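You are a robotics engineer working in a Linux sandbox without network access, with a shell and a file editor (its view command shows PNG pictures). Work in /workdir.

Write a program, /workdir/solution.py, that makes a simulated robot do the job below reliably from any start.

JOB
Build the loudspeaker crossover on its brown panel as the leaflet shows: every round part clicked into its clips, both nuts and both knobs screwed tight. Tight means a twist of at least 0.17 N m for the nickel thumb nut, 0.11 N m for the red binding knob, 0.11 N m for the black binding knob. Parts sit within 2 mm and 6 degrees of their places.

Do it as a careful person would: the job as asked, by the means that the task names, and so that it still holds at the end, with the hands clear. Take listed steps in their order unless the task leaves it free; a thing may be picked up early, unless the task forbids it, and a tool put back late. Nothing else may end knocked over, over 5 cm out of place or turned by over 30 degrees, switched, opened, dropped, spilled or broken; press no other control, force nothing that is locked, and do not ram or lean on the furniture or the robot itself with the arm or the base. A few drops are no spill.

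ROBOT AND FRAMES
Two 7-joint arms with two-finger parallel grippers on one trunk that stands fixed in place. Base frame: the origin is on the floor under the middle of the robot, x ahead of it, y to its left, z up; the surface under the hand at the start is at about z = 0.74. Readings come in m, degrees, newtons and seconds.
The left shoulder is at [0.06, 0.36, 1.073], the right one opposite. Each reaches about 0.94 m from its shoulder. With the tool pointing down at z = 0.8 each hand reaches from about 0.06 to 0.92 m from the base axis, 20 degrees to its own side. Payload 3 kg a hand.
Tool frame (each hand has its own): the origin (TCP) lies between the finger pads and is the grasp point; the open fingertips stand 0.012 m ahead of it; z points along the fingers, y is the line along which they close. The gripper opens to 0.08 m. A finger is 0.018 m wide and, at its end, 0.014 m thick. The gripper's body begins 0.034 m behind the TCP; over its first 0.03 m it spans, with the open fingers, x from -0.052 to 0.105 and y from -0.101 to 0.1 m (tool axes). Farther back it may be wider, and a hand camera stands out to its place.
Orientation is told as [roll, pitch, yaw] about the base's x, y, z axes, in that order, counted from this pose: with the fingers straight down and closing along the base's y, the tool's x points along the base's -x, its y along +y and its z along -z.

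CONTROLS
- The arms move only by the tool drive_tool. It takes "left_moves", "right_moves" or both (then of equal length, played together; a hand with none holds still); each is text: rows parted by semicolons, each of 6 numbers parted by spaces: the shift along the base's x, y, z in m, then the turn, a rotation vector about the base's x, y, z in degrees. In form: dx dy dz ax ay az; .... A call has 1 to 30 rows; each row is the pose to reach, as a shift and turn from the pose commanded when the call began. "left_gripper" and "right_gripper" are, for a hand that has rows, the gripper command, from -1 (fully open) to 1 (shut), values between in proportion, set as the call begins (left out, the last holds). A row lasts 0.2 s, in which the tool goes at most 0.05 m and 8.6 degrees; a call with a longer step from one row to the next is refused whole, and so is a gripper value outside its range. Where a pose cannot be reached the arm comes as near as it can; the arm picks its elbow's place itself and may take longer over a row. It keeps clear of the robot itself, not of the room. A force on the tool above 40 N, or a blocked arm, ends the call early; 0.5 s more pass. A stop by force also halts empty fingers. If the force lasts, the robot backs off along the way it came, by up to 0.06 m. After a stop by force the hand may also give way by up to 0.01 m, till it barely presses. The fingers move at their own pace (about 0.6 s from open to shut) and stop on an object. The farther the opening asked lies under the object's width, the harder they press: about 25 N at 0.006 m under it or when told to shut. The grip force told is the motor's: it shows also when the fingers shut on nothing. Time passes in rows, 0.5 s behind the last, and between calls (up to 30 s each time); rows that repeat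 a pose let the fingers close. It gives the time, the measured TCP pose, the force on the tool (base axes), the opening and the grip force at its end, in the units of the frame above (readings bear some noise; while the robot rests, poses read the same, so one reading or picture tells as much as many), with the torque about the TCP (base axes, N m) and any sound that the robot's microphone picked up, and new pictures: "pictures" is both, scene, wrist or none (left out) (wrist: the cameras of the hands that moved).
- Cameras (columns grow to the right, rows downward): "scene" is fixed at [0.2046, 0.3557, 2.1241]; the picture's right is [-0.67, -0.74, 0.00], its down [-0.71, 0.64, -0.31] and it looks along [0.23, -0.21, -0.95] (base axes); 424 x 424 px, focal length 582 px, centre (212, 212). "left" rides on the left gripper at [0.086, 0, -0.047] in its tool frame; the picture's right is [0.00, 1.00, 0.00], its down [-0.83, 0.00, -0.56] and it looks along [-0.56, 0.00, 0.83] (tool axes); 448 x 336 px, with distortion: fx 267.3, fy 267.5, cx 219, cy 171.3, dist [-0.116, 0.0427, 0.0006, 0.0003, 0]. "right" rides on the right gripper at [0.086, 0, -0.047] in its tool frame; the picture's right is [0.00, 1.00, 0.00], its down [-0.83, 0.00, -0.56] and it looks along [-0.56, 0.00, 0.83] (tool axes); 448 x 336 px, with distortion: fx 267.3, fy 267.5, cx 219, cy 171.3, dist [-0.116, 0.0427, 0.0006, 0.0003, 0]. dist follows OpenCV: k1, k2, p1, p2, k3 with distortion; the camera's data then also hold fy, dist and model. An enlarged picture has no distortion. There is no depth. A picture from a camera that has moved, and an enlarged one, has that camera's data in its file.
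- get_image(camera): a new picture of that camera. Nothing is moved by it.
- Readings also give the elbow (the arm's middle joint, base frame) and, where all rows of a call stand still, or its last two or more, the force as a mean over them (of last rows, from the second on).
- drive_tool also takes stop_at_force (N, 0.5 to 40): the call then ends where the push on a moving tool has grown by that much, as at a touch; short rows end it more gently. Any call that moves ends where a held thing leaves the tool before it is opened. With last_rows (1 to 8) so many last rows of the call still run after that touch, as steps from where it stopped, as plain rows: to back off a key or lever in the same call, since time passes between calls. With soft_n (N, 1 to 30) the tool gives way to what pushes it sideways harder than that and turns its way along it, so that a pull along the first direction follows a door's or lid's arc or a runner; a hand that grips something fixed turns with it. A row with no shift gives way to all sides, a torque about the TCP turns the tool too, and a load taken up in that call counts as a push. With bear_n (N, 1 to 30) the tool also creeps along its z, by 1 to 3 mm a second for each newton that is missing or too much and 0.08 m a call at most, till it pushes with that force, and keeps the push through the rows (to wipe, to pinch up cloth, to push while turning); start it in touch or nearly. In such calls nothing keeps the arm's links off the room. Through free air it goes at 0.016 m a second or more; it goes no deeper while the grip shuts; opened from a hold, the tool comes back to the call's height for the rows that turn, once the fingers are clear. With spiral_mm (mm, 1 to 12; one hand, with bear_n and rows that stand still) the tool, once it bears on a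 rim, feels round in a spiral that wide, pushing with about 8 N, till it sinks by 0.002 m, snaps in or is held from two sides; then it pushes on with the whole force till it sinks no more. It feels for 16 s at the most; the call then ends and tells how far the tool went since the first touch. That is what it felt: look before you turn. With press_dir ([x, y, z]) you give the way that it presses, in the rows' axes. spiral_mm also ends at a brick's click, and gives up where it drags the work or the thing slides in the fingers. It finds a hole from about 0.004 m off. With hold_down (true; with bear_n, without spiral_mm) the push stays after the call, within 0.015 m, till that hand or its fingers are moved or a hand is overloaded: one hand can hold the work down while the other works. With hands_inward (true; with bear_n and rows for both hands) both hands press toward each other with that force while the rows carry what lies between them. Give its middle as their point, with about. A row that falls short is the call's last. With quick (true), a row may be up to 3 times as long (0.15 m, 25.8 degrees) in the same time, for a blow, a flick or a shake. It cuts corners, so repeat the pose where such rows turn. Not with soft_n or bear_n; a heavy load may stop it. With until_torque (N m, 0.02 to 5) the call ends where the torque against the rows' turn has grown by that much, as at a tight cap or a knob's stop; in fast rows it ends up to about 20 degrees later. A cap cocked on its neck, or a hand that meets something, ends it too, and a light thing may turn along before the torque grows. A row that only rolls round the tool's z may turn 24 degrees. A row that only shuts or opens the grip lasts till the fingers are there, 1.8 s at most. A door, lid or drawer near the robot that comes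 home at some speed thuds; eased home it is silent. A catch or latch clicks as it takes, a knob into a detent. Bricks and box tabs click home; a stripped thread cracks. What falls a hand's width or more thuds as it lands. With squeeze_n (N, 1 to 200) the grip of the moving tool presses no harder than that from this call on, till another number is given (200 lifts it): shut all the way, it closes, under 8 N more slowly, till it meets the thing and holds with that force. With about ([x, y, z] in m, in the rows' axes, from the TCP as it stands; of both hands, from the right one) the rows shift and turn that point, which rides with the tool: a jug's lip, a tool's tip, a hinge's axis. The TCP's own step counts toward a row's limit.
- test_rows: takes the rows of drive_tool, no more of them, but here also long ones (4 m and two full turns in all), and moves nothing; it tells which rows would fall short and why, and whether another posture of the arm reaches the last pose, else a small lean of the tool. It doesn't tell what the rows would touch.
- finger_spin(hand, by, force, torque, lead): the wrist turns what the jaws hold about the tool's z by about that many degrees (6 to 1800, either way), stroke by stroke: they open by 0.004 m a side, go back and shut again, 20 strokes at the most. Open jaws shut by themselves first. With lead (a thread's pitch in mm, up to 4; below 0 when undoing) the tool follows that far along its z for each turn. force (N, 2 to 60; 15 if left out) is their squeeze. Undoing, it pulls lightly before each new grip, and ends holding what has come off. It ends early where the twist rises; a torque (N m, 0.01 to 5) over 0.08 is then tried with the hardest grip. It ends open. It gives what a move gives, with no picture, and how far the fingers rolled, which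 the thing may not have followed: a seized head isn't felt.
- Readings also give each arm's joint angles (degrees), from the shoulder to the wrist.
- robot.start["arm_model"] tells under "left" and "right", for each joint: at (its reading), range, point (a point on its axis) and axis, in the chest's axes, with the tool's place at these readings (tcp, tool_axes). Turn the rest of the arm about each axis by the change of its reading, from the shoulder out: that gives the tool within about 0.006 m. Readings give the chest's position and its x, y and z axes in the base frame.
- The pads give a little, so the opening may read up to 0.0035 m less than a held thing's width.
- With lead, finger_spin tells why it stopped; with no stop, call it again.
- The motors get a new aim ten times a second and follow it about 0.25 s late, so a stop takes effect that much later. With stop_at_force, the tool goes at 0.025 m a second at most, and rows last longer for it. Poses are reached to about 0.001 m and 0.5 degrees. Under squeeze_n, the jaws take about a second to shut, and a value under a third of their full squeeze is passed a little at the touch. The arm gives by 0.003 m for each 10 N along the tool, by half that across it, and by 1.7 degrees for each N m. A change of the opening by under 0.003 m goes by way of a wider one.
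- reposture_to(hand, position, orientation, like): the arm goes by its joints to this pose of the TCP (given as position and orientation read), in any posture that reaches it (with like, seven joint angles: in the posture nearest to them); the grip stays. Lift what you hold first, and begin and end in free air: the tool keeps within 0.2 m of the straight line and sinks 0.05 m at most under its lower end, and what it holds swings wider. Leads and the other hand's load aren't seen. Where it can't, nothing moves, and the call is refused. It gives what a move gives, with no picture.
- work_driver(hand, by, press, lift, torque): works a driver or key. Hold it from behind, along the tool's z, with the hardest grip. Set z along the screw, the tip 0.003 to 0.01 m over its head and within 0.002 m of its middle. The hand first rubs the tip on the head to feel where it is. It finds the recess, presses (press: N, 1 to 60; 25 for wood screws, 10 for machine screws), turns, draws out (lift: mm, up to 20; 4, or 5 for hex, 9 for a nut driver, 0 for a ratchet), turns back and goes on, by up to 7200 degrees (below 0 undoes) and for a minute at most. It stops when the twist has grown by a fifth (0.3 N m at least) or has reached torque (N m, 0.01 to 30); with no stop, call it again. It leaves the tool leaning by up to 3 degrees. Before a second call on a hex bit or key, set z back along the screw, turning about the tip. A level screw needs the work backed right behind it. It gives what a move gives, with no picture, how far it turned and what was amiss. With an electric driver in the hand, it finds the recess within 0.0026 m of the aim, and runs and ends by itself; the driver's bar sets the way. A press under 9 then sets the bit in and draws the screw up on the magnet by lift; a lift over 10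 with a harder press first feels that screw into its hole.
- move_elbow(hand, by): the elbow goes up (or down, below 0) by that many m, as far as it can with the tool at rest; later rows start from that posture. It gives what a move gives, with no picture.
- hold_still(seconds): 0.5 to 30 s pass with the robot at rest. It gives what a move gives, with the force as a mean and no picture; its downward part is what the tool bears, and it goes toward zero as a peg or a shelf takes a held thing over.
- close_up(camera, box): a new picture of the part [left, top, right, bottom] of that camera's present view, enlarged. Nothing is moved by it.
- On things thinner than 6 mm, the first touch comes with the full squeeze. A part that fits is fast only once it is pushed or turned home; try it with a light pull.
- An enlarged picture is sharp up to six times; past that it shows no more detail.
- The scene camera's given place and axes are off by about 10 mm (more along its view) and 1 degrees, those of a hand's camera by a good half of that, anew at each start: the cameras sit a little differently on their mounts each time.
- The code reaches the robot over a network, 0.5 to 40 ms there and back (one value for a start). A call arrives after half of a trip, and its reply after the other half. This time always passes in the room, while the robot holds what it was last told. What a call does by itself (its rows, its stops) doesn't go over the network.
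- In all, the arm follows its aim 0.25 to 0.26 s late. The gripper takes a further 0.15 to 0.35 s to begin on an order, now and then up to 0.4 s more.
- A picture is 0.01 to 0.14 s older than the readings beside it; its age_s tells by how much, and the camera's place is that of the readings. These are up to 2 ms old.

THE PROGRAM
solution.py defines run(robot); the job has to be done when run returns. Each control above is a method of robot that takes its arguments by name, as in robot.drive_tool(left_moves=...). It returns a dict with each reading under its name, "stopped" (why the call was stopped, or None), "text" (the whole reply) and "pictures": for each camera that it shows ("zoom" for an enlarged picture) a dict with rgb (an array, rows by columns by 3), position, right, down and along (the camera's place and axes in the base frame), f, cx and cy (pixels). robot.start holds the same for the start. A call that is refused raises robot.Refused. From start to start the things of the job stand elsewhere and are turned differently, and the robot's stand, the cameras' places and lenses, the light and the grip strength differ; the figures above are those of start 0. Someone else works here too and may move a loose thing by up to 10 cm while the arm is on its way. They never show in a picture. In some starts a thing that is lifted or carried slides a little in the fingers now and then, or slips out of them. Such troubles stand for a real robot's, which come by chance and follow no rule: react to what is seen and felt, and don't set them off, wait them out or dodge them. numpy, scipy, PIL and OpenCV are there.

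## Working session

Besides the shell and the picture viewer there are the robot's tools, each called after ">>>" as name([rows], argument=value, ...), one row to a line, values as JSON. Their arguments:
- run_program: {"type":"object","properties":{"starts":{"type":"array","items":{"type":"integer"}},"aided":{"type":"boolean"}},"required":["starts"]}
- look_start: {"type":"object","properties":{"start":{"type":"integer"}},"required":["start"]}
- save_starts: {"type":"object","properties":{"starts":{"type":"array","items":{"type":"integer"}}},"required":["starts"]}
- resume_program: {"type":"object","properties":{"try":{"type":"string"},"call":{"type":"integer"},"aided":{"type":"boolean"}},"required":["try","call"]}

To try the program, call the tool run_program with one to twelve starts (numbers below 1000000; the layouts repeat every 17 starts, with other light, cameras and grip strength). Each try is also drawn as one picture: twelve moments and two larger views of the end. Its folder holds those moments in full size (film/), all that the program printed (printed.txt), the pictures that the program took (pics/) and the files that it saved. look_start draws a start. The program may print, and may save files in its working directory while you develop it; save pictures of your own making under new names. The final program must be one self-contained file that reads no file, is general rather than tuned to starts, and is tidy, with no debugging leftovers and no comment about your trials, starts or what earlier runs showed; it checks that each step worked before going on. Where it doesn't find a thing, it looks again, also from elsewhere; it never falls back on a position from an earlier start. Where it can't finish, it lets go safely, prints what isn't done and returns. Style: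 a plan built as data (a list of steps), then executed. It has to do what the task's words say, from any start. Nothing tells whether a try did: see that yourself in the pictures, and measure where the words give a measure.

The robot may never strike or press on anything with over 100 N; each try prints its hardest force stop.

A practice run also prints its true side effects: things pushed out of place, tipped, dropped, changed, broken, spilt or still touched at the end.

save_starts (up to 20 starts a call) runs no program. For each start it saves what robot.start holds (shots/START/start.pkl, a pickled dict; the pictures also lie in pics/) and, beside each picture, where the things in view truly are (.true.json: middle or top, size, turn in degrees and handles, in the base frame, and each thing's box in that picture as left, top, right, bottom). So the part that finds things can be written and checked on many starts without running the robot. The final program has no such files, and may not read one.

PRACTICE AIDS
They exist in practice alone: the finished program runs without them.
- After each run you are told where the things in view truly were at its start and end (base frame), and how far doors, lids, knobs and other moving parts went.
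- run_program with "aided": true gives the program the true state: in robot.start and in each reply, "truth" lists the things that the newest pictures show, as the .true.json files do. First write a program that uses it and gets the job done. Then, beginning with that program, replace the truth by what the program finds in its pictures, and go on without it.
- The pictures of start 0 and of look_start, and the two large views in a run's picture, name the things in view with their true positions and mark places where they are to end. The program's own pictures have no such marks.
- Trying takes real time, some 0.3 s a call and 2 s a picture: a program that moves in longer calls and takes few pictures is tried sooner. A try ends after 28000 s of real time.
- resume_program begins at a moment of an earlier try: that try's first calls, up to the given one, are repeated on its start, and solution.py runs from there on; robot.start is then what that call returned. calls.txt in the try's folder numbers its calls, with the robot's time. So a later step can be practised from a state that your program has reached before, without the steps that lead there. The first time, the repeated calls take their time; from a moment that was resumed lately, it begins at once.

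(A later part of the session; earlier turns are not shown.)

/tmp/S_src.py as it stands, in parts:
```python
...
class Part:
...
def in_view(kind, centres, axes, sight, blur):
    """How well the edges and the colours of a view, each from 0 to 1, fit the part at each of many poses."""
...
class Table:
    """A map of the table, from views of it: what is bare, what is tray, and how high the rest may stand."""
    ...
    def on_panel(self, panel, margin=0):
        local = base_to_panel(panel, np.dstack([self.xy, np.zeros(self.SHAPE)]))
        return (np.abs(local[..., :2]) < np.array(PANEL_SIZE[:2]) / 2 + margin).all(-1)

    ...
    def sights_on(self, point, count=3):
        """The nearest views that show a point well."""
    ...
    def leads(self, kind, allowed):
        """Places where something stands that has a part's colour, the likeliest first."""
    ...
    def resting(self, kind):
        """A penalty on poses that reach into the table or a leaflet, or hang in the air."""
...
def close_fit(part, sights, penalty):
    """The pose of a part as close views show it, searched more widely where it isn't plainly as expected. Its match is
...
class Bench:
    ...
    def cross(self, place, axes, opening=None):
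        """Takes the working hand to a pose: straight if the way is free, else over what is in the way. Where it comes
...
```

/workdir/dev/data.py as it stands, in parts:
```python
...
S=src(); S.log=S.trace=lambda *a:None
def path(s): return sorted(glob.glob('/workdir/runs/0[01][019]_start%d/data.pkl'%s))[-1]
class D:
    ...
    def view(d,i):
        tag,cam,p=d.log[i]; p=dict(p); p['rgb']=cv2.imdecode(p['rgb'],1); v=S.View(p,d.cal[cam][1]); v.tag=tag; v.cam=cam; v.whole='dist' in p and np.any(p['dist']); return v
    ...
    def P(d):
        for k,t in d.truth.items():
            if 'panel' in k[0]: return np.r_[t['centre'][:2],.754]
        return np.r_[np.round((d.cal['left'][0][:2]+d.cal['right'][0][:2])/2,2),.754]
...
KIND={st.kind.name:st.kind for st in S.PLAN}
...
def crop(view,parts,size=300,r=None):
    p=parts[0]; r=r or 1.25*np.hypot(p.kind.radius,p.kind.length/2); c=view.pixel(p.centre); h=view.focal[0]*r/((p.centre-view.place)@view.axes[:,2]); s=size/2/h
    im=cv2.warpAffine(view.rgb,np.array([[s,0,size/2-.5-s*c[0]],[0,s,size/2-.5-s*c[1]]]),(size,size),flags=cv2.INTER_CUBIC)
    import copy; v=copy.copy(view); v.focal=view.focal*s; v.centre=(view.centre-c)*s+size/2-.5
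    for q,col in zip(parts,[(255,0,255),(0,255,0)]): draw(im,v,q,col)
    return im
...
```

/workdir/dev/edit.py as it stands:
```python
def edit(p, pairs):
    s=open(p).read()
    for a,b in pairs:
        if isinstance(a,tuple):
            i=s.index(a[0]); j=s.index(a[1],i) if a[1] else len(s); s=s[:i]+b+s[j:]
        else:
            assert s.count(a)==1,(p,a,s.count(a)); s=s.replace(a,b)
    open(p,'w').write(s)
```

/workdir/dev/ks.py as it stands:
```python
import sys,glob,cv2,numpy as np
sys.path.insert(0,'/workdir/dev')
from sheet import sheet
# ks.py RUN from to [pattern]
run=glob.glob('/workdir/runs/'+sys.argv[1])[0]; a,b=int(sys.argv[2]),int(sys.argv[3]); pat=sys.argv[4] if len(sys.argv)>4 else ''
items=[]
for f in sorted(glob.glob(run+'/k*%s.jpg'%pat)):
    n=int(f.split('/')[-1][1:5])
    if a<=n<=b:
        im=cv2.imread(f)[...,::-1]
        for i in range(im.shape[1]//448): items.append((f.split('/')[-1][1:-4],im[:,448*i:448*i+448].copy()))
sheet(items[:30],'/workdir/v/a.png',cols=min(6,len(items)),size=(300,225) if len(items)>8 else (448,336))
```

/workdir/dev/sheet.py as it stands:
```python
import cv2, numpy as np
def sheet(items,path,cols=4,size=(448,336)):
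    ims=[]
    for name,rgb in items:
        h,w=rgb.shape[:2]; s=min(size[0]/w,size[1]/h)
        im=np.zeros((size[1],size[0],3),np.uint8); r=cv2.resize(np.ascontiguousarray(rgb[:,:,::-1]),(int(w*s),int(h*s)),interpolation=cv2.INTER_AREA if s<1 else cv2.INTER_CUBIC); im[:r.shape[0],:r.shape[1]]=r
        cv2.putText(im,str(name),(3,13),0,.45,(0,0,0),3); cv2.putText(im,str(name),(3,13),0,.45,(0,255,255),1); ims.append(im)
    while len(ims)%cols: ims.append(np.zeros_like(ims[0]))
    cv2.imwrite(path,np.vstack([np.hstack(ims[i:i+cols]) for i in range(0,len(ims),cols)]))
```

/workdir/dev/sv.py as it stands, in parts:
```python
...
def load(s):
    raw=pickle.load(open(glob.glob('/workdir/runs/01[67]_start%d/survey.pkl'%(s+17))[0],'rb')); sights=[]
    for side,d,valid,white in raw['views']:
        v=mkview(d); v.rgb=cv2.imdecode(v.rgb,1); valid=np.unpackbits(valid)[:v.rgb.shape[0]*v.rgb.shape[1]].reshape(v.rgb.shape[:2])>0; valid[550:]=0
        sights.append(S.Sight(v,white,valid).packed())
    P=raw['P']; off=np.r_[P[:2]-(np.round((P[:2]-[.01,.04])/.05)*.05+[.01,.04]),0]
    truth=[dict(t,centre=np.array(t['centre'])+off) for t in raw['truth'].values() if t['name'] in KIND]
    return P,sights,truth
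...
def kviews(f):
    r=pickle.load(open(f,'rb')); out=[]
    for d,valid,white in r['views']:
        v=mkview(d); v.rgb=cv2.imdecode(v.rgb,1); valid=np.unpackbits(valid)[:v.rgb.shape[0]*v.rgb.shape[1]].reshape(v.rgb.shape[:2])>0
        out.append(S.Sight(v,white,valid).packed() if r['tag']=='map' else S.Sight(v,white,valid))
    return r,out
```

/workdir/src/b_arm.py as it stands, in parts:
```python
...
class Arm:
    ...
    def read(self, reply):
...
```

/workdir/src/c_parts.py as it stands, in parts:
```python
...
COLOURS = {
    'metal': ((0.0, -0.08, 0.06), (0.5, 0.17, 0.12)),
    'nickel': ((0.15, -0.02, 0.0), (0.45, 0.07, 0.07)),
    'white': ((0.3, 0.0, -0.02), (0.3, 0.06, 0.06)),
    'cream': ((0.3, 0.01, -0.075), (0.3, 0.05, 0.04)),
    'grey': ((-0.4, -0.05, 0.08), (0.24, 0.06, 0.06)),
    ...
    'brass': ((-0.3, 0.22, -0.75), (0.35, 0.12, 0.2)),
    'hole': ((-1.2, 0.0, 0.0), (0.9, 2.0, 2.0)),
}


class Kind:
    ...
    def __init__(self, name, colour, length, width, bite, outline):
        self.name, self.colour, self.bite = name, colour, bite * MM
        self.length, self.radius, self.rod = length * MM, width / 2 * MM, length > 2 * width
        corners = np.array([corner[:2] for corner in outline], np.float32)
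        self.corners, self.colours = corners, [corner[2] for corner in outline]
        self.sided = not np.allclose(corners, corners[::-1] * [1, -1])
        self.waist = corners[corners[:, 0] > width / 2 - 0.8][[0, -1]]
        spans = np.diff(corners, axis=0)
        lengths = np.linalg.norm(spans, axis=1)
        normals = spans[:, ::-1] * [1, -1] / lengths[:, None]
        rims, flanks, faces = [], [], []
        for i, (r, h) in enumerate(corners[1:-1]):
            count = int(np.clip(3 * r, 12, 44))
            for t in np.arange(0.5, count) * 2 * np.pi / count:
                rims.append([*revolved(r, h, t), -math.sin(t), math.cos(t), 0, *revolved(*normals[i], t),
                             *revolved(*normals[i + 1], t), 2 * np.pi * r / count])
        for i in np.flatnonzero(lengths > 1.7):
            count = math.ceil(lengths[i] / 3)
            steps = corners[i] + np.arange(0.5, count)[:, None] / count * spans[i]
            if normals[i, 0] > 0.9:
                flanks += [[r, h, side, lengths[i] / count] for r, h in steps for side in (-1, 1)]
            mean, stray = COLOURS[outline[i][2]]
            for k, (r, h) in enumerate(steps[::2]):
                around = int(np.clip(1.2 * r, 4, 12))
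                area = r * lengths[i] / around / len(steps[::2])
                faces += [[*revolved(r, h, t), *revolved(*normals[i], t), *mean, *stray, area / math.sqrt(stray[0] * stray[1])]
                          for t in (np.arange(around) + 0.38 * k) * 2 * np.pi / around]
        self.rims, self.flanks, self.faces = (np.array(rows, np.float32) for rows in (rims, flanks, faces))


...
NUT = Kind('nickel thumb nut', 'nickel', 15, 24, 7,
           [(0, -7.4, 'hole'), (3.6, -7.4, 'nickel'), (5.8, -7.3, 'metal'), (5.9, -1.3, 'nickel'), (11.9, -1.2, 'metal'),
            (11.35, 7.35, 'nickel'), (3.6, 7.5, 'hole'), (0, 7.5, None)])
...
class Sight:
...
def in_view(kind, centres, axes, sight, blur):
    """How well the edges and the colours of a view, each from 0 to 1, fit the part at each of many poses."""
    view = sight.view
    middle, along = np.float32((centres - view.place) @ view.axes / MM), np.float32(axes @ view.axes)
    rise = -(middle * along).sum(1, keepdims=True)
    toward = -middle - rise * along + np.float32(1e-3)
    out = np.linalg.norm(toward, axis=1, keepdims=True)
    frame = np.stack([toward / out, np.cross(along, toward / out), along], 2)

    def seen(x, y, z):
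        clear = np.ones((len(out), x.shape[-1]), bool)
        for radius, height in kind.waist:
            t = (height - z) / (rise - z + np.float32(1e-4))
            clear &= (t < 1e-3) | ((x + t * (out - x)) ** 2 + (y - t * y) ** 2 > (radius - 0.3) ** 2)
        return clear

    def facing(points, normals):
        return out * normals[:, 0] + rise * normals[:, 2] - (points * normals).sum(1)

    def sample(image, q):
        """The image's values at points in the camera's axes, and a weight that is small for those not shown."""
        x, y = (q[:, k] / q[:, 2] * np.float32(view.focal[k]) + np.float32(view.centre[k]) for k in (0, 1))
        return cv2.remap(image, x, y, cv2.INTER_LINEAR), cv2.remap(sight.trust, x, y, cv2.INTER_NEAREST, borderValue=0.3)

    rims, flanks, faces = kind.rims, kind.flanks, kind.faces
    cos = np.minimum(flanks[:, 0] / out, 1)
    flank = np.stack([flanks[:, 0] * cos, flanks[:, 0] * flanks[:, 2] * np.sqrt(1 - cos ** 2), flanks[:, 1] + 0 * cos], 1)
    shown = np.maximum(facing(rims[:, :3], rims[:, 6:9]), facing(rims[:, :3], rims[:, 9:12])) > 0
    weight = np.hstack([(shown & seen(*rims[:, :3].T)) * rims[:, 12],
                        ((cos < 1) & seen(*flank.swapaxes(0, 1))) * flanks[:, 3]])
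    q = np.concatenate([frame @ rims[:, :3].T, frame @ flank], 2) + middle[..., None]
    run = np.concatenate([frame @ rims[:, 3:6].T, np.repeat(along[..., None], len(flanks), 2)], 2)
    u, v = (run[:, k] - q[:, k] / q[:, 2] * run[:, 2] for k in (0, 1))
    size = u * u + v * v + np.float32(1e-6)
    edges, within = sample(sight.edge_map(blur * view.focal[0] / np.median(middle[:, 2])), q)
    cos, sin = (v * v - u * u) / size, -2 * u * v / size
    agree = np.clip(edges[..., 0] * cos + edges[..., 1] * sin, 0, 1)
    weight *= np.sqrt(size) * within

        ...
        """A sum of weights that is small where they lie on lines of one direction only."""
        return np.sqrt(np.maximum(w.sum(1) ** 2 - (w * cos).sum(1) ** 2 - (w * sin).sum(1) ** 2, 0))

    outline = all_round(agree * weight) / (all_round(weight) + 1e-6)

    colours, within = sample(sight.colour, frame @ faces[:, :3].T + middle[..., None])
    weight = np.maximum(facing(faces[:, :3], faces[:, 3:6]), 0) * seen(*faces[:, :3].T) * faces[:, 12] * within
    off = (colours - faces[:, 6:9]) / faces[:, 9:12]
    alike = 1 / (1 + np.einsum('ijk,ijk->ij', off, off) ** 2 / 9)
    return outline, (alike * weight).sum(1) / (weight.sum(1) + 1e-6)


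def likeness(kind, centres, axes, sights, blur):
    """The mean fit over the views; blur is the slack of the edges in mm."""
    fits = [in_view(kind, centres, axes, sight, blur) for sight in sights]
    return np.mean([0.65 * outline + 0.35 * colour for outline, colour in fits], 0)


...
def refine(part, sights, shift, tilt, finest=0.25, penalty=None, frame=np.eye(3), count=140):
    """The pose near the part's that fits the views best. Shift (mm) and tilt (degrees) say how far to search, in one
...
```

View /workdir/v/a.png

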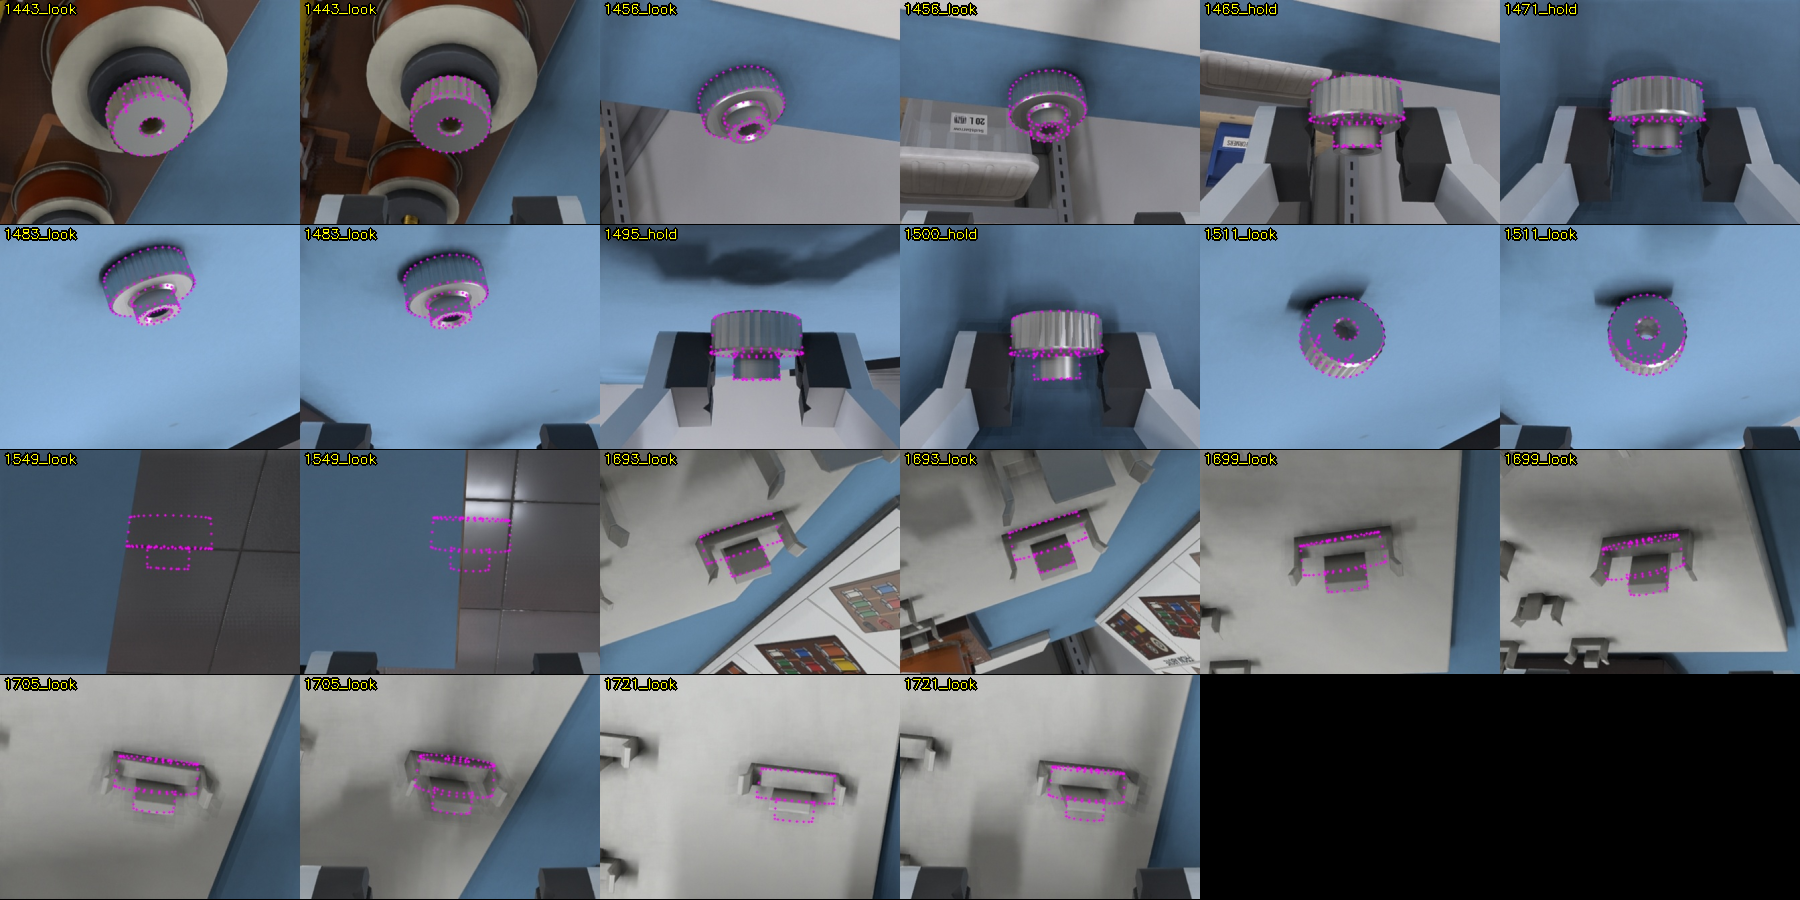

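```bash
cd /workdir; cat dev/data.py; cat > dev/t31.py <<'E'
import sys; sys.path.insert(0,'/workdir/dev')
from sv import *
items=[]
for f in sys.argv[2:]:
    r,sights=kviews(glob.glob('/workdir/runs/'+f+'*map.pkl')[0]); P=r['P']; T=S.Table(P,sights); k=S.NUT
    c=np.array(eval(sys.argv[1])); g=T.sights_on(c); pen=T.resting(k)
    print('tint',T.tint,'tray',[np.median(np.float32(s.colour[~t&(np.linalg.norm(s.colour[...,1:],axis=2)<.2)]),0).round(2) for s,t in list(zip(sights,T.things))[:3]])
    p=S.close_fit(S.Part(k,c,S.LEFT),g,pen); print(p.centre,p.axis,p.match,[np.ravel(S.in_view(k,p.centre[None],p.axis[None],x,.75)).round(2).tolist() for x in g])
    free=T.top&(T.slope<S.TABLE_Z+.012); usual=~T.on_panel(P,2)&(np.abs(T.xy[...,1]-P[1])<.4)
    L=np.array(list(T.leads(k,free&usual))); d=np.linalg.norm(L-p.centre[:2],axis=1); print(len(L),[(int(i),round(d[i]*1000)) for i in np.argsort(d)[:2]])
    for x in g:
        j=[i for i,s in enumerate(sights) if s.view.place is x.view.place][0]; v=S.copy.copy(sights[j].view)
        items+=[(f[-5:],crop(v,[],260,.04,p.centre))]; v.rgb=np.uint8(v.rgb*(.5+.5*T.things[j][...,None])); items+=[('',crop(v,[p],260,.04))]
sheet(items,'/workdir/v/a.png',cols=6,size=(260,260))
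E
ls runs/026_start80/*map.pkl
```

```text
import pickle, glob, sys, cv2, numpy as np
sys.path.insert(0,'/workdir/dev')
from sheet import sheet
np.set_printoptions(suppress=True,linewidth=200,precision=4)
import importlib.util, types
def src():
    m=types.ModuleType('S'); sys.modules['S']=m
    code=''.join(open(f).read() for f in sorted(glob.glob('/workdir/src/[a-y]_*.py')))
    open('/tmp/S_src.py','w').write(code)
    exec(compile(code,'/tmp/S_src.py','exec'),m.__dict__); return m
S=src(); S.log=S.trace=lambda *a:None
def path(s): return sorted(glob.glob('/workdir/runs/0[01][019]_start%d/data.pkl'%s))[-1]
class D:
    def __init__(d,s):
        d.s=s; raw=pickle.load(open(path(s),'rb')); d.log=raw['log']; d.truth=raw['truth']; d.cal=raw['cal']
    def view(d,i):
        tag,cam,p=d.log[i]; p=dict(p); p['rgb']=cv2.imdecode(p['rgb'],1); v=S.View(p,d.cal[cam][1]); v.tag=tag; v.cam=cam; v.whole='dist' in p and np.any(p['dist']); return v
    def views(d,f): return [d.view(i) for i,(t,c,p) in enumerate(d.log) if f(t,c)]
    def P(d):
        for k,t in d.truth.items():
            if 'panel' in k[0]: return np.r_[t['centre'][:2],.754]
        return np.r_[np.round((d.cal['left'][0][:2]+d.cal['right'][0][:2])/2,2),.754]
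    def off(d,cam): return d.cal[cam][0][:3]-d.P()
KIND={st.kind.name:st.kind for st in S.PLAN}
TABLE=None
def white(d,cam):
    vs=[v for v in d.views(lambda t,c: t in('survey0',) and c==cam) if v.whole]
    c=S.log_colour(vs[0].rgb[20:180,80:370]).reshape(-1,3)
    return np.median(c,0)-np.array([0,-.37,.24])
def truth_part(d,t,cam):
    k=KIND[t['name']]; y=np.radians(t['yaw'])
    return S.Part(k,np.array(t['centre'])+d.off(cam),np.array([np.cos(y),np.sin(y),0]) if k.rod else S.UP.copy())
def draw(rgb,view,part,col=(255,0,255),scale=1):
    k=part.kind; a=part.axis; eye=view.place-part.centre; e1=S.unit(eye-(eye@a)*a+1e-9); e2=np.cross(a,e1); F=np.c_[e1,e2,a]; e=eye@F/.001
    r=k.rims; vis=np.maximum(((e-r[:,:3])*r[:,6:9]).sum(1),((e-r[:,:3])*r[:,9:12]).sum(1))>0
    f=k.flanks; c=np.minimum(f[:,0]/e[0],1); P=np.vstack([r[vis,:3],np.c_[f[:,0]*c,f[:,0]*f[:,2]*np.sqrt(1-c*c),f[:,1]]])
    for p in (view.pixel(part.centre+P@F.T*.001)+.5)*scale-.5: cv2.circle(rgb,tuple(np.rint(p*16).astype(int).tolist()),14,col,-1,cv2.LINE_AA,4)
def crop(view,parts,size=300,r=None):
    p=parts[0]; r=r or 1.25*np.hypot(p.kind.radius,p.kind.length/2); c=view.pixel(p.centre); h=view.focal[0]*r/((p.centre-view.place)@view.axes[:,2]); s=size/2/h
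    im=cv2.warpAffine(view.rgb,np.array([[s,0,size/2-.5-s*c[0]],[0,s,size/2-.5-s*c[1]]]),(size,size),flags=cv2.INTER_CUBIC)
    import copy; v=copy.copy(view); v.focal=view.focal*s; v.centre=(view.centre-c)*s+size/2-.5
    for q,col in zip(parts,[(255,0,255),(0,255,0)]): draw(im,v,q,col)
    return im
def pairs(d):
    idx=[i for i,(t,c,p) in enumerate(d.log) if not isinstance(t,str)]
    for i in idx[::2]:
        t=d.truth[d.log[i][0][1]]
        if t['name'] in KIND: yield t,[d.view(i),d.view(i+1)]
runs/026_start80/k0214_map.pkl
runs/026_start80/k1683_map.pkl
runs/026_start80/k1844_map.pkl
runs/026_start80/k2071_map.pkl
runs/026_start80/k2230_map.pkl
runs/026_start80/k2372_map.pkl
runs/026_start80/k2533_map.pkl
runs/026_start80/k2716_map.pkl
runs/026_start80/k2863_map.pkl
```

```bash
cd /workdir; sed -i 's/crop(v,\[\],260,.04,p.centre)/crop(v,[p],260,.04,False)/' dev/t31.py; python3 - <<'E'
import sys; sys.path.insert(0,'/workdir/dev')
from edit import edit
edit('/workdir/dev/data.py',[("def crop(view,parts,size=300,r=None):","def crop(view,parts,size=300,r=None,marks=True):"),("for q,col in zip(parts,[(255,0,255),(0,255,0)])","for q,col in zip(parts*marks,[(255,0,255),(0,255,0)])")])
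E
OMP_NUM_THREADS=1 timeout 300 python3 dev/t31.py '[.4405,-.038,.752]' 026_start80/k1683 026_start80/k1844 026_start80/k2071
```

```text
tint [ 0.1177 -0.2607  0.1669] tray [array([ 0.65,  0.03, -0.04], dtype=float32), array([-0.36,  0.01,  0.04], dtype=float32), array([ 0.3 ,  0.03, -0.04], dtype=float32)]
[ 0.4384 -0.0369  0.7519] [-0.002  -0.9999  0.0114] 0.47542188 [[0.5199999809265137, 0.7400000095367432], [0.5699999928474426, 0.4099999964237213], [0.44999998807907104, 0.7200000286102295]]
110 [(29, 0), (4, 220)]
tint [ 0.1394 -0.2588  0.1664] tray [array([ 0.24, -0.16,  0.11], dtype=float32), array([ 0.19, -0.17,  0.11], dtype=float32), array([ 0.24,  0.02, -0.04], dtype=float32)]
[ 0.4385 -0.0373  0.7518] [-0.0179 -0.9996  0.0229] 0.48374778 [[0.5, 0.7699999809265137], [0.4699999988079071, 0.800000011920929], [0.5799999833106995, 0.41999998688697815]]
110 [(45, 1), (10, 221)]
tint [ 0.1074 -0.2607  0.1665] tray [array([ 0.29,  0.01, -0.03], dtype=float32), array([0.1 , 0.  , 0.01], dtype=float32), array([ 0.42,  0.  , -0.02], dtype=float32)]
[ 0.4382 -0.0367  0.7519] [ 0.0032 -1.     -0.0004] 0.4746698 [[0.41999998688697815, 0.7699999809265137], [0.5899999737739563, 0.3799999952316284], [0.4399999976158142, 0.7799999713897705]]
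110 [(52, 0), (10, 222)]
```

View /workdir/v/a.png

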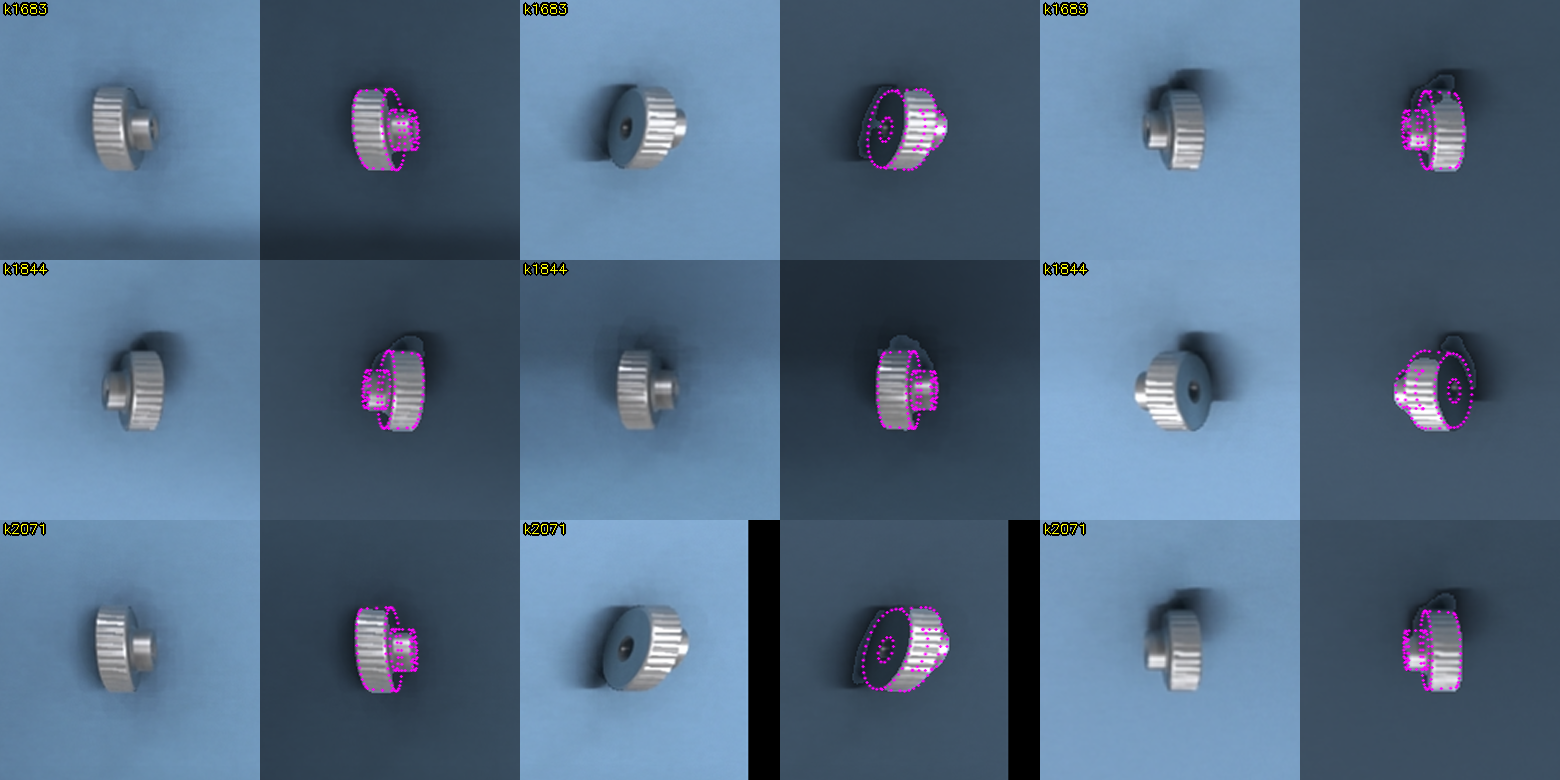

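```bash
cd /workdir; cp -r src /tmp/src_026; cat > dev/t32.py <<'E'
"""Scores of one kind in stored close looks and holds: true ones against phantoms."""
import sys; sys.path.insert(0,'/workdir/dev')
from sv import *
from multiprocessing import Pool
name=sys.argv[1]
def one(f):
    r=pickle.load(open(f,'rb'))
    if not r['part'][0].startswith(name) or r['truth'] is None: return
    r,sights=kviews(f); k=KIND[r['part'][0]]; p=S.Part(k,*r['part'][1:]); c=np.array(r['truth']['centre']); e0=np.linalg.norm(p.centre-c)*1000
    if r['tag']=='look': q=S.close_fit(p,sights,None if e0<5 else (lambda c,a:0*c[:,0])) if e0>5 else S.refine(p,sights,1.5,4); q.match=min(S.likeness(k,q.centre[None],q.axis[None],[x],.5)[0] for x in sights)
    else: q=S.refine(p,sights,(1.5,.4,1.5),5*np.array((.2,1,.2)),.15,None,r['tool'][1])
    return r['tag'],f[14:],e0,np.linalg.norm(q.centre-c)*1000,p.match,q.match,r['truth']['tilt']
if __name__=='__main__':
    with Pool(2) as p: R=[r for r in p.map(one,sorted(glob.glob('/workdir/runs/02[36]_*/k*_look.pkl')+glob.glob('/workdir/runs/026_*/k*_hold.pkl')),8) if r]
    for tag in ('look','hold'):
        T=np.array([r[2:] for r in R if r[0]==tag and r[2]<5]); print(tag,len(T),'err old/new',T[:,:2].mean(0),T[:,:2].max(0),'match old/new mean',T[:,2:4].mean(0),'min',T[:,2:4].min(0))
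    print('odd',[(r[6],round(float(r[4]),2),round(float(r[5]),2)) for r in R if r[0]=='look' and r[2]<5 and r[6]>20])
    print('phantoms',[(round(float(r[4]),2),round(float(r[5]),2)) for r in R if r[0]=='look' and r[2]>=5])
E
python3 - <<'E'
import sys; sys.path.insert(0,'dev')
from edit import edit
edit('src/c_parts.py',[
("""                flanks += [[r, h, side, lengths[i] / count] for r, h in steps for side in (-1, 1)]
""","""                flanks += [[r, h, side, lengths[i] / count] for r, h in steps for side in (-1, 1)]
            if outline[i][2] == 'knurl':
                flutes += [[r, h, side, lengths[i] / count] for r, h in steps for side in np.linspace(-0.7, 0.7, 6)]
"""),
("rims, flanks, faces = [], [], []","rims, flanks, flutes, faces = [], [], [], []"),
("""        self.rims, self.flanks, self.faces = (np.array(rows, np.float32) for rows in (rims, flanks, faces))
""","""        self.rims, self.flanks, self.fluted, self.faces = map(np.float32, (rims, flanks, flanks + flutes, faces))
"""),
("""    'white': ((""","""    'knurl': ((0.15, -0.02, 0.0), (0.45, 0.07, 0.07)),
    'white': (("""),
("(3.6, -7.4, 'nickel'), (5.8, -7.3, 'metal'), (5.9, -1.3, 'nickel'), (11.9, -1.2, 'metal'),","(3.6, -7.4, 'nickel'), (5.8, -7.3, 'nickel'), (5.9, -1.3, 'nickel'), (11.9, -1.2, 'knurl'),"),
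("rims, flanks, faces = kind.rims, kind.flanks, kind.faces","rims, flanks, faces = kind.rims, kind.fluted if blur >= 0.5 else kind.flanks, kind.faces"),
("""    flank = np.stack([flanks[:, 0] * cos, flanks[:, 0] * flanks[:, 2] * np.sqrt(1 - cos ** 2), flanks[:, 1] + 0 * cos], 1)
""","""    sin = flanks[:, 2] * np.sqrt(1 - cos ** 2)
    flank = np.stack([flanks[:, 0] * np.sqrt(1 - sin ** 2), flanks[:, 0] * sin, flanks[:, 1] + 0 * sin], 1)
"""),
("""    alike = 1 / (1 + np.einsum('ijk,ijk->ij', off, off) ** 2 / 9)
""","""    if kind.colour == 'nickel':
        mirrors_ground = np.float32(view.axes[2]) @ frame @ faces[:, 3:6].T < 0.5
        off = np.where(mirrors_ground[..., None], np.minimum(np.abs(off), np.abs(colours - METAL[0]) / METAL[1]), off)
    alike = 1 / (1 + np.einsum('ijk,ijk->ij', off, off) ** 2 / 9)
"""),
("""    'hole': ((-1.2, 0.0, 0.0), (0.9, 2.0, 2.0)),
}
""","""    'hole': ((-1.2, 0.0, 0.0), (0.9, 2.0, 2.0)),
}
METAL = np.float32(COLOURS['metal'])
"""),
])
E
OMP_NUM_THREADS=1 timeout 550 python3 dev/t32.py nickel;  OMP_NUM_THREADS=1 timeout 300 python3 dev/t31.py '[.4405,-.038,.752]' 026_start80/k1683 026_start80/k1844 026_start80/k2071
```

```text
look 53 err old/new [0.8189 0.8209] [1.6064 1.5976] match old/new mean [0.8796 0.7917] min [0.6393 0.6442]
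hold 48 err old/new [0.7564 0.9132] [3.2639 3.3523] match old/new mean [0.8237 0.7736] min [0.6696 0.6632]
odd [(50, 0.9, 0.86), (180, 0.71, 0.64), (180, 0.73, 0.67), (90, 0.64, 0.79)]
phantoms [(0.5, 0.32), (0.6, 0.55), (0.62, 0.49), (0.6, 0.54), (0.6, 0.53), (0.67, 0.65), (0.5, 0.48), (0.54, 0.48), (0.44, 0.43), (0.59, 0.49), (0.38, 0.39), (0.69, 0.68), (0.64, 0.63), (0.49, 0.4), (0.46, 0.41), (0.63, 0.54), (0.53, 0.49), (0.5, 0.53), (0.58, 0.48), (0.49, 0.49), (0.58, 0.51), (0.58, 0.53), (0.61, 0.5), (0.62, 0.61), (0.46, 0.4), (0.52, 0.48), (0.51, 0.55), (0.53, 0.49)]
tint [ 0.1177 -0.2607  0.1669] tray [array([ 0.65,  0.03, -0.04], dtype=float32), array([-0.36,  0.01,  0.04], dtype=float32), array([ 0.3 ,  0.03, -0.04], dtype=float32)]
[ 0.4384 -0.0368  0.7518] [-0.003  -1.      0.0051] 0.6023697 [[0.5600000023841858, 0.9399999976158142], [0.6100000143051147, 0.7799999713897705], [0.5, 0.9100000262260437]]
110 [(29, 0), (4, 220)]
tint [ 0.1394 -0.2588  0.1664] tray [array([ 0.24, -0.16,  0.11], dtype=float32), array([ 0.19, -0.17,  0.11], dtype=float32), array([ 0.24,  0.02, -0.04], dtype=float32)]
[ 0.4385 -0.0372  0.7518] [-0.0161 -0.9997  0.019 ] 0.6105183 [[0.5699999928474426, 0.9399999976158142], [0.5, 0.9399999976158142], [0.6100000143051147, 0.8100000023841858]]
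110 [(45, 1), (10, 221)]
tint [ 0.1074 -0.2607  0.1665] tray [array([ 0.29,  0.01, -0.03], dtype=float32), array([0.1 , 0.  , 0.01], dtype=float32), array([ 0.42,  0.  , -0.02], dtype=float32)]
[ 0.4382 -0.0367  0.7519] [ 0.0013 -1.     -0.003 ] 0.5934576 [[0.5699999928474426, 0.949999988079071], [0.6499999761581421, 0.7900000214576721], [0.4099999964237213, 0.9300000071525574]]
110 [(52, 0), (10, 222)]
```

```bash
cd /workdir; python3 - <<'E'
import sys; sys.path.insert(0,'dev')
from edit import edit
edit('src/c_parts.py',[
("""            if normals[i, 0] > 0.9:
                flanks += [[r, h, side, lengths[i] / count] for r, h in steps for side in (-1, 1)]
            if outline[i][2] == 'knurl':
                flutes += [[r, h, side, lengths[i] / count] for r, h in steps for side in np.linspace(-0.7, 0.7, 6)]
""","""            if normals[i, 0] > 0.9:
                sides = np.linspace(-1, 1, 8 if outline[i][2] == 'knurl' else 2)
                flanks += [[r, h, side, lengths[i] / count] for r, h in steps for side in sides]
"""),
("rims, flanks, flutes, faces = [], [], [], []","rims, flanks, faces = [], [], []"),
("self.rims, self.flanks, self.fluted, self.faces = map(np.float32, (rims, flanks, flanks + flutes, faces))","self.rims, self.flanks, self.faces = map(np.float32, (rims, flanks, faces))"),
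("kind.rims, kind.fluted if blur >= 0.5 else kind.flanks, kind.faces","kind.rims, kind.flanks, kind.faces"),
("""    weight = np.hstack([(shown & seen(*rims[:, :3].T)) * rims[:, 12],
                        ((cos < 1) & seen(*flank.swapaxes(0, 1))) * flanks[:, 3]])
""","""    lit = (np.abs(flanks[:, 2]) == 1) | ((up[:, :2, None] * flank[:, :2]).sum(1) > 0.5 * flanks[:, 0])
    weight = np.hstack([(shown & seen(*rims[:, :3].T)) * rims[:, 12],
                        ((cos < 1) & lit & seen(*flank.swapaxes(0, 1))) * flanks[:, 3]])
"""),
("""    frame = np.stack([toward / out, np.cross(along, toward / out), along], 2)
""","""    frame = np.stack([toward / out, np.cross(along, toward / out), along], 2)
    up = np.float32(view.axes[2]) @ frame
"""),
("mirrors_ground = np.float32(view.axes[2]) @ frame @ faces[:, 3:6].T < 0.5","mirrors_ground = up @ faces[:, 3:6].T < 0.5"),
])
E
OMP_NUM_THREADS=1 timeout 550 python3 dev/t32.py nickel;  OMP_NUM_THREADS=1 timeout 300 python3 dev/t31.py '[.4405,-.038,.752]' 026_start80/k1683 026_start80/k1844 | grep -v tint; python3 dev/ks.py 026_start80 1840 2300 look
```

```text
look 53 err old/new [0.8189 0.8201] [1.6064 1.598 ] match old/new mean [0.8796 0.8762] min [0.6393 0.7146]
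hold 48 err old/new [0.7564 0.8343] [3.2639 3.0015] match old/new mean [0.8237 0.8238] min [0.6696 0.7322]
odd [(50, 0.9, 0.89), (180, 0.71, 0.71), (180, 0.73, 0.73), (90, 0.64, 0.8)]
phantoms [(0.5, 0.32), (0.6, 0.62), (0.62, 0.57), (0.6, 0.56), (0.6, 0.52), (0.67, 0.67), (0.5, 0.52), (0.54, 0.47), (0.44, 0.47), (0.59, 0.61), (0.38, 0.39), (0.69, 0.69), (0.64, 0.64), (0.49, 0.52), (0.46, 0.42), (0.63, 0.55), (0.53, 0.56), (0.5, 0.52), (0.58, 0.55), (0.49, 0.54), (0.58, 0.55), (0.58, 0.54), (0.61, 0.53), (0.62, 0.56), (0.46, 0.48), (0.52, 0.52), (0.51, 0.56), (0.53, 0.49)]
[ 0.4384 -0.0368  0.7519] [-0.0041 -1.      0.0015] 0.600386 [[0.5600000023841858, 0.9399999976158142], [0.6200000047683716, 0.7799999713897705], [0.49000000953674316, 0.9100000262260437]]
110 [(29, 0), (4, 220)]
[ 0.4383 -0.0371  0.7517] [-0.0112 -0.9999  0.0095] 0.61338973 [[0.5699999928474426, 0.9399999976158142], [0.5, 0.9300000071525574], [0.6299999952316284, 0.8100000023841858]]
110 [(45, 1), (10, 221)]
```

View /workdir/v/a.png

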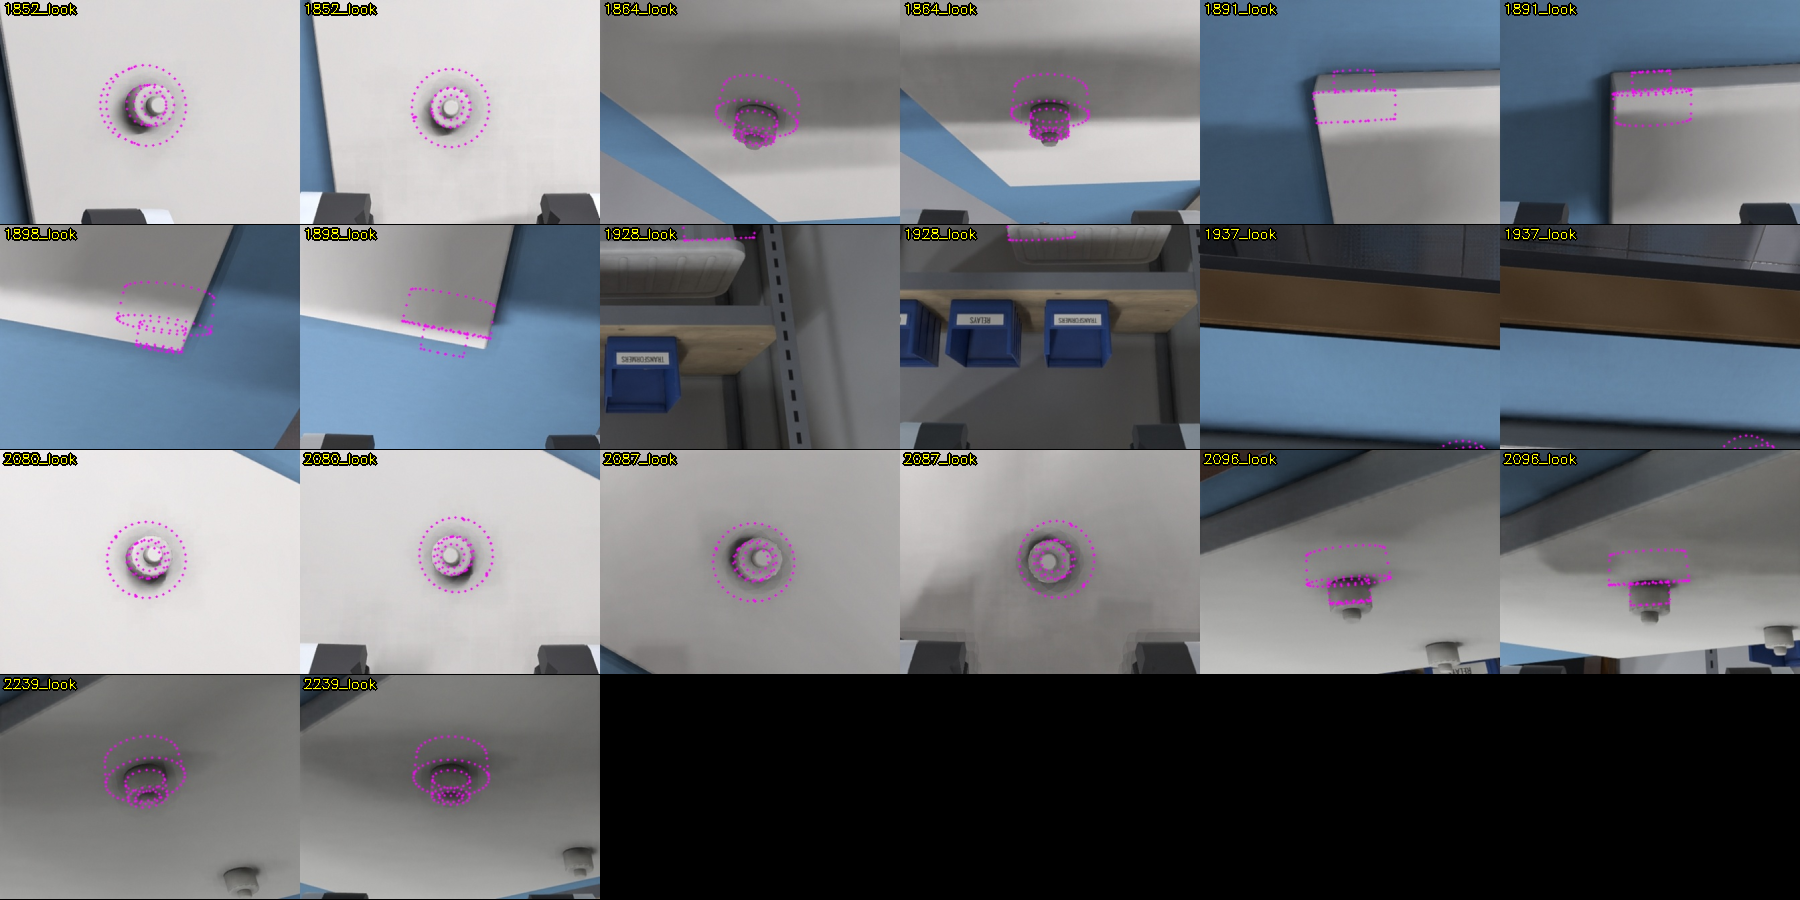

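```bash
cd /workdir; cat dev/looks.py | head -30; python3 dev/looks.py '02[346]_*' | cut -c1-260; python3 - <<'E'
import re,glob,collections
R=collections.defaultdict(list)
for d in sorted(glob.glob('runs/02[346]_start*')):
    try: L=open(d+'/moves.txt').read().split('\n')
    except: continue
    for i,l in enumerate(L):
        if "heard: " in l and L[i+1].startswith('    press'):
            v=re.findall(r'\[([^\]]*)\]',L[i+1]); p=re.findall(r'\[([^\]]*)\]',L[i-1]); w=L[i+1].split(']')[3].split()[0]
            R[round(float(w)*500)*2].append('%.0f/%.0f@%.1f%s'%(float(p[1].split()[2]),float(v[1].split()[2]),float(v[0].split()[2])-6,'' if v[3]=="'snap'" else v[3]))
for k in sorted(R): print(k,' '.join(R[k]))
E
```

```text
import sys,re,glob,numpy as np,collections
good=collections.defaultdict(list); bad=collections.defaultdict(list)
for pat in sys.argv[1:]:
  for f in glob.glob('/workdir/runs/%s/log.txt'%pat):
    for l in open(f):
        m=re.match(r'(\d+)/\d+ look (.*?) ([\d.]+) moved .*?\] \[.*?\] ?(?:TRUE err \[(.*?)\])?',l)
        if m:
            e=np.linalg.norm([float(x) for x in m[4].split()]) if m[4] else -1; tag=f.split('/')[-2][1:].replace('_start','s')+':'+m[1]
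            (good if 0<=e<4 or (e<0 and float(m[3])>.62) else bad)[m[2]].append((float(m[3]),tag,round(e)))
for k in good: print(k[:12],len(good[k]),[(a,b) for a,b,c in sorted(good[k])[:3]],'BAD',sorted(bad[k])[::-1][:3])
white speake 47 [(0.58, '23s41:248'), (0.7, '23s34:275'), (0.7, '24s65:515')] BAD [(0.56, '24s65:212', 44), (0.55, '24s63:369', -1), (0.55, '24s63:211', -1)]
green power  92 [(0.62, '23s48:393'), (0.68, '26s67:321'), (0.69, '23s49:318')] BAD [(0.37, '26s57:275', 125)]
blue film ca 29 [(0.72, '23s38:886'), (0.72, '26s54:412'), (0.73, '23s34:515')] BAD [(0.07, '23s38:814', 30)]
red tweeter  30 [(0.72, '26s67:543'), (0.73, '23s48:600'), (0.73, '26s70:519')] BAD []
iron-cored c 31 [(0.68, '26s52:543'), (0.69, '26s52:640'), (0.75, '26s56:628')] BAD []
yellow film  28 [(0.7, '23s48:720'), (0.73, '26s56:690'), (0.73, '26s70:662')] BAD [(0.22, '23s41:703', 109)]
black post c 27 [(0.54, '23s48:779'), (0.56, '23s38:1119'), (0.58, '26s56:746')] BAD [(0.05, '23s34:775', 57)]
red post col 29 [(0.64, '26s67:829'), (0.68, '26s52:835'), (0.69, '26s56:805')] BAD []
black bindin 26 [(0.68, '26s57:912'), (0.7, '23s49:884'), (0.72, '26s54:877')] BAD []
red binding  30 [(0.64, '23s49:894'), (0.64, '26s56:931'), (0.65, '23s38:1290')] BAD []
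large air co 30 [(0.65, '23s34:1307'), (0.79, '23s48:1135'), (0.8, '26s57:1086')] BAD []
small air co 26 [(0.8, '26s57:1096'), (0.84, '26s56:1187'), (0.85, '26s54:1060')] BAD []
clamp disc 61 [(0.72, '26s67:1353'), (0.75, '23s34:1766'), (0.76, '23s38:1572')] BAD [(0.61, '26s67:2293', 334), (0.61, '26s67:2287', 334), (0.59, '26s67:3046', 423)]
nickel thumb 53 [(0.64, '26s80:1511'), (0.71, '26s80:1456'), (0.72, '26s80:1315')] BAD [(0.69, '26s80:2080', 221), (0.67, '26s80:1852', 247), (0.64, '26s80:2087', 220)]
12 13/10@0.1 12/16@-0.6 7/8@0.1 7/11@0.1 8/8@1.1 9/8@0.1 14/11@0.4 9/12@0.8 13/13@0.4 11/8@0.0 9/9@0.5 10/9@0.2 8/11@0.1 11/10@0.4 8/8@0.5 8/9@0.1 10/10@0.3 9/8@0.6 8/11@-0.2 8/12@-0.1 9/10@0.4 15/11@0.0 9/8@0.3 9/8@0.9 12/8@0.5 9/10@0.4 14/13@0.3 8/8@0.4 8/8@0.8 10/8@0.7 13/10@-0.2 9/8@0.5 12/16@-1.6 13/13@-0.5 8/9@0.3 8/10@-0.1 11/12@0.0 15/13@0.4 8/12@0.6
14 8/10@0.4 9/7@0.9 9/10@0.3 10/8@0.0 8/8@0.5 8/8@1.2 8/9@0.0 11/9@0.4 14/8@0.5 8/8@-0.4 8/12@0.3 8/11@0.0 8/10@0.2 10/8@1.2 8/11@0.2 10/8@0.1 9/9@0.3 8/13@-0.8 8/13@-0.3 10/10@0.7 8/11@0.2
16 10/8@1.2 10/8@1.1 8/10@0.4 8/10@-0.5
18 8/12@0.1 8/8@0.7 8/8@0.5 8/8@0.6 8/10@-0.1 9/8@1.1 10/8@0.6 7/10@-0.3 8/9@0.2 8/9@0.1 8/9@0.0
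20 8/11@0.1 8/8@0.0
22 0/7@0.3
24 0/6@0.6 8/8@0.8 0/8@0.4 8/7@0.5 1/4@0.5 8/11@-0.1 -0/-2@0.5 8/8@0.3 8/8@0.9 -0/7@0.5 1/0@-0.3'snap', 'pop', 'snap' 8/9@0.9 -0/4@0.6 8/10@-0.8 -0/-1@0.5 8/8@0.9 -0/1@0.2 8/11@-0.3 0/3@0.3 8/11@-0.5 1/6@-0.1 8/8@-0.2 0/5@0.5 8/8@0.1 0/6@0.6 8/13@0.0
```

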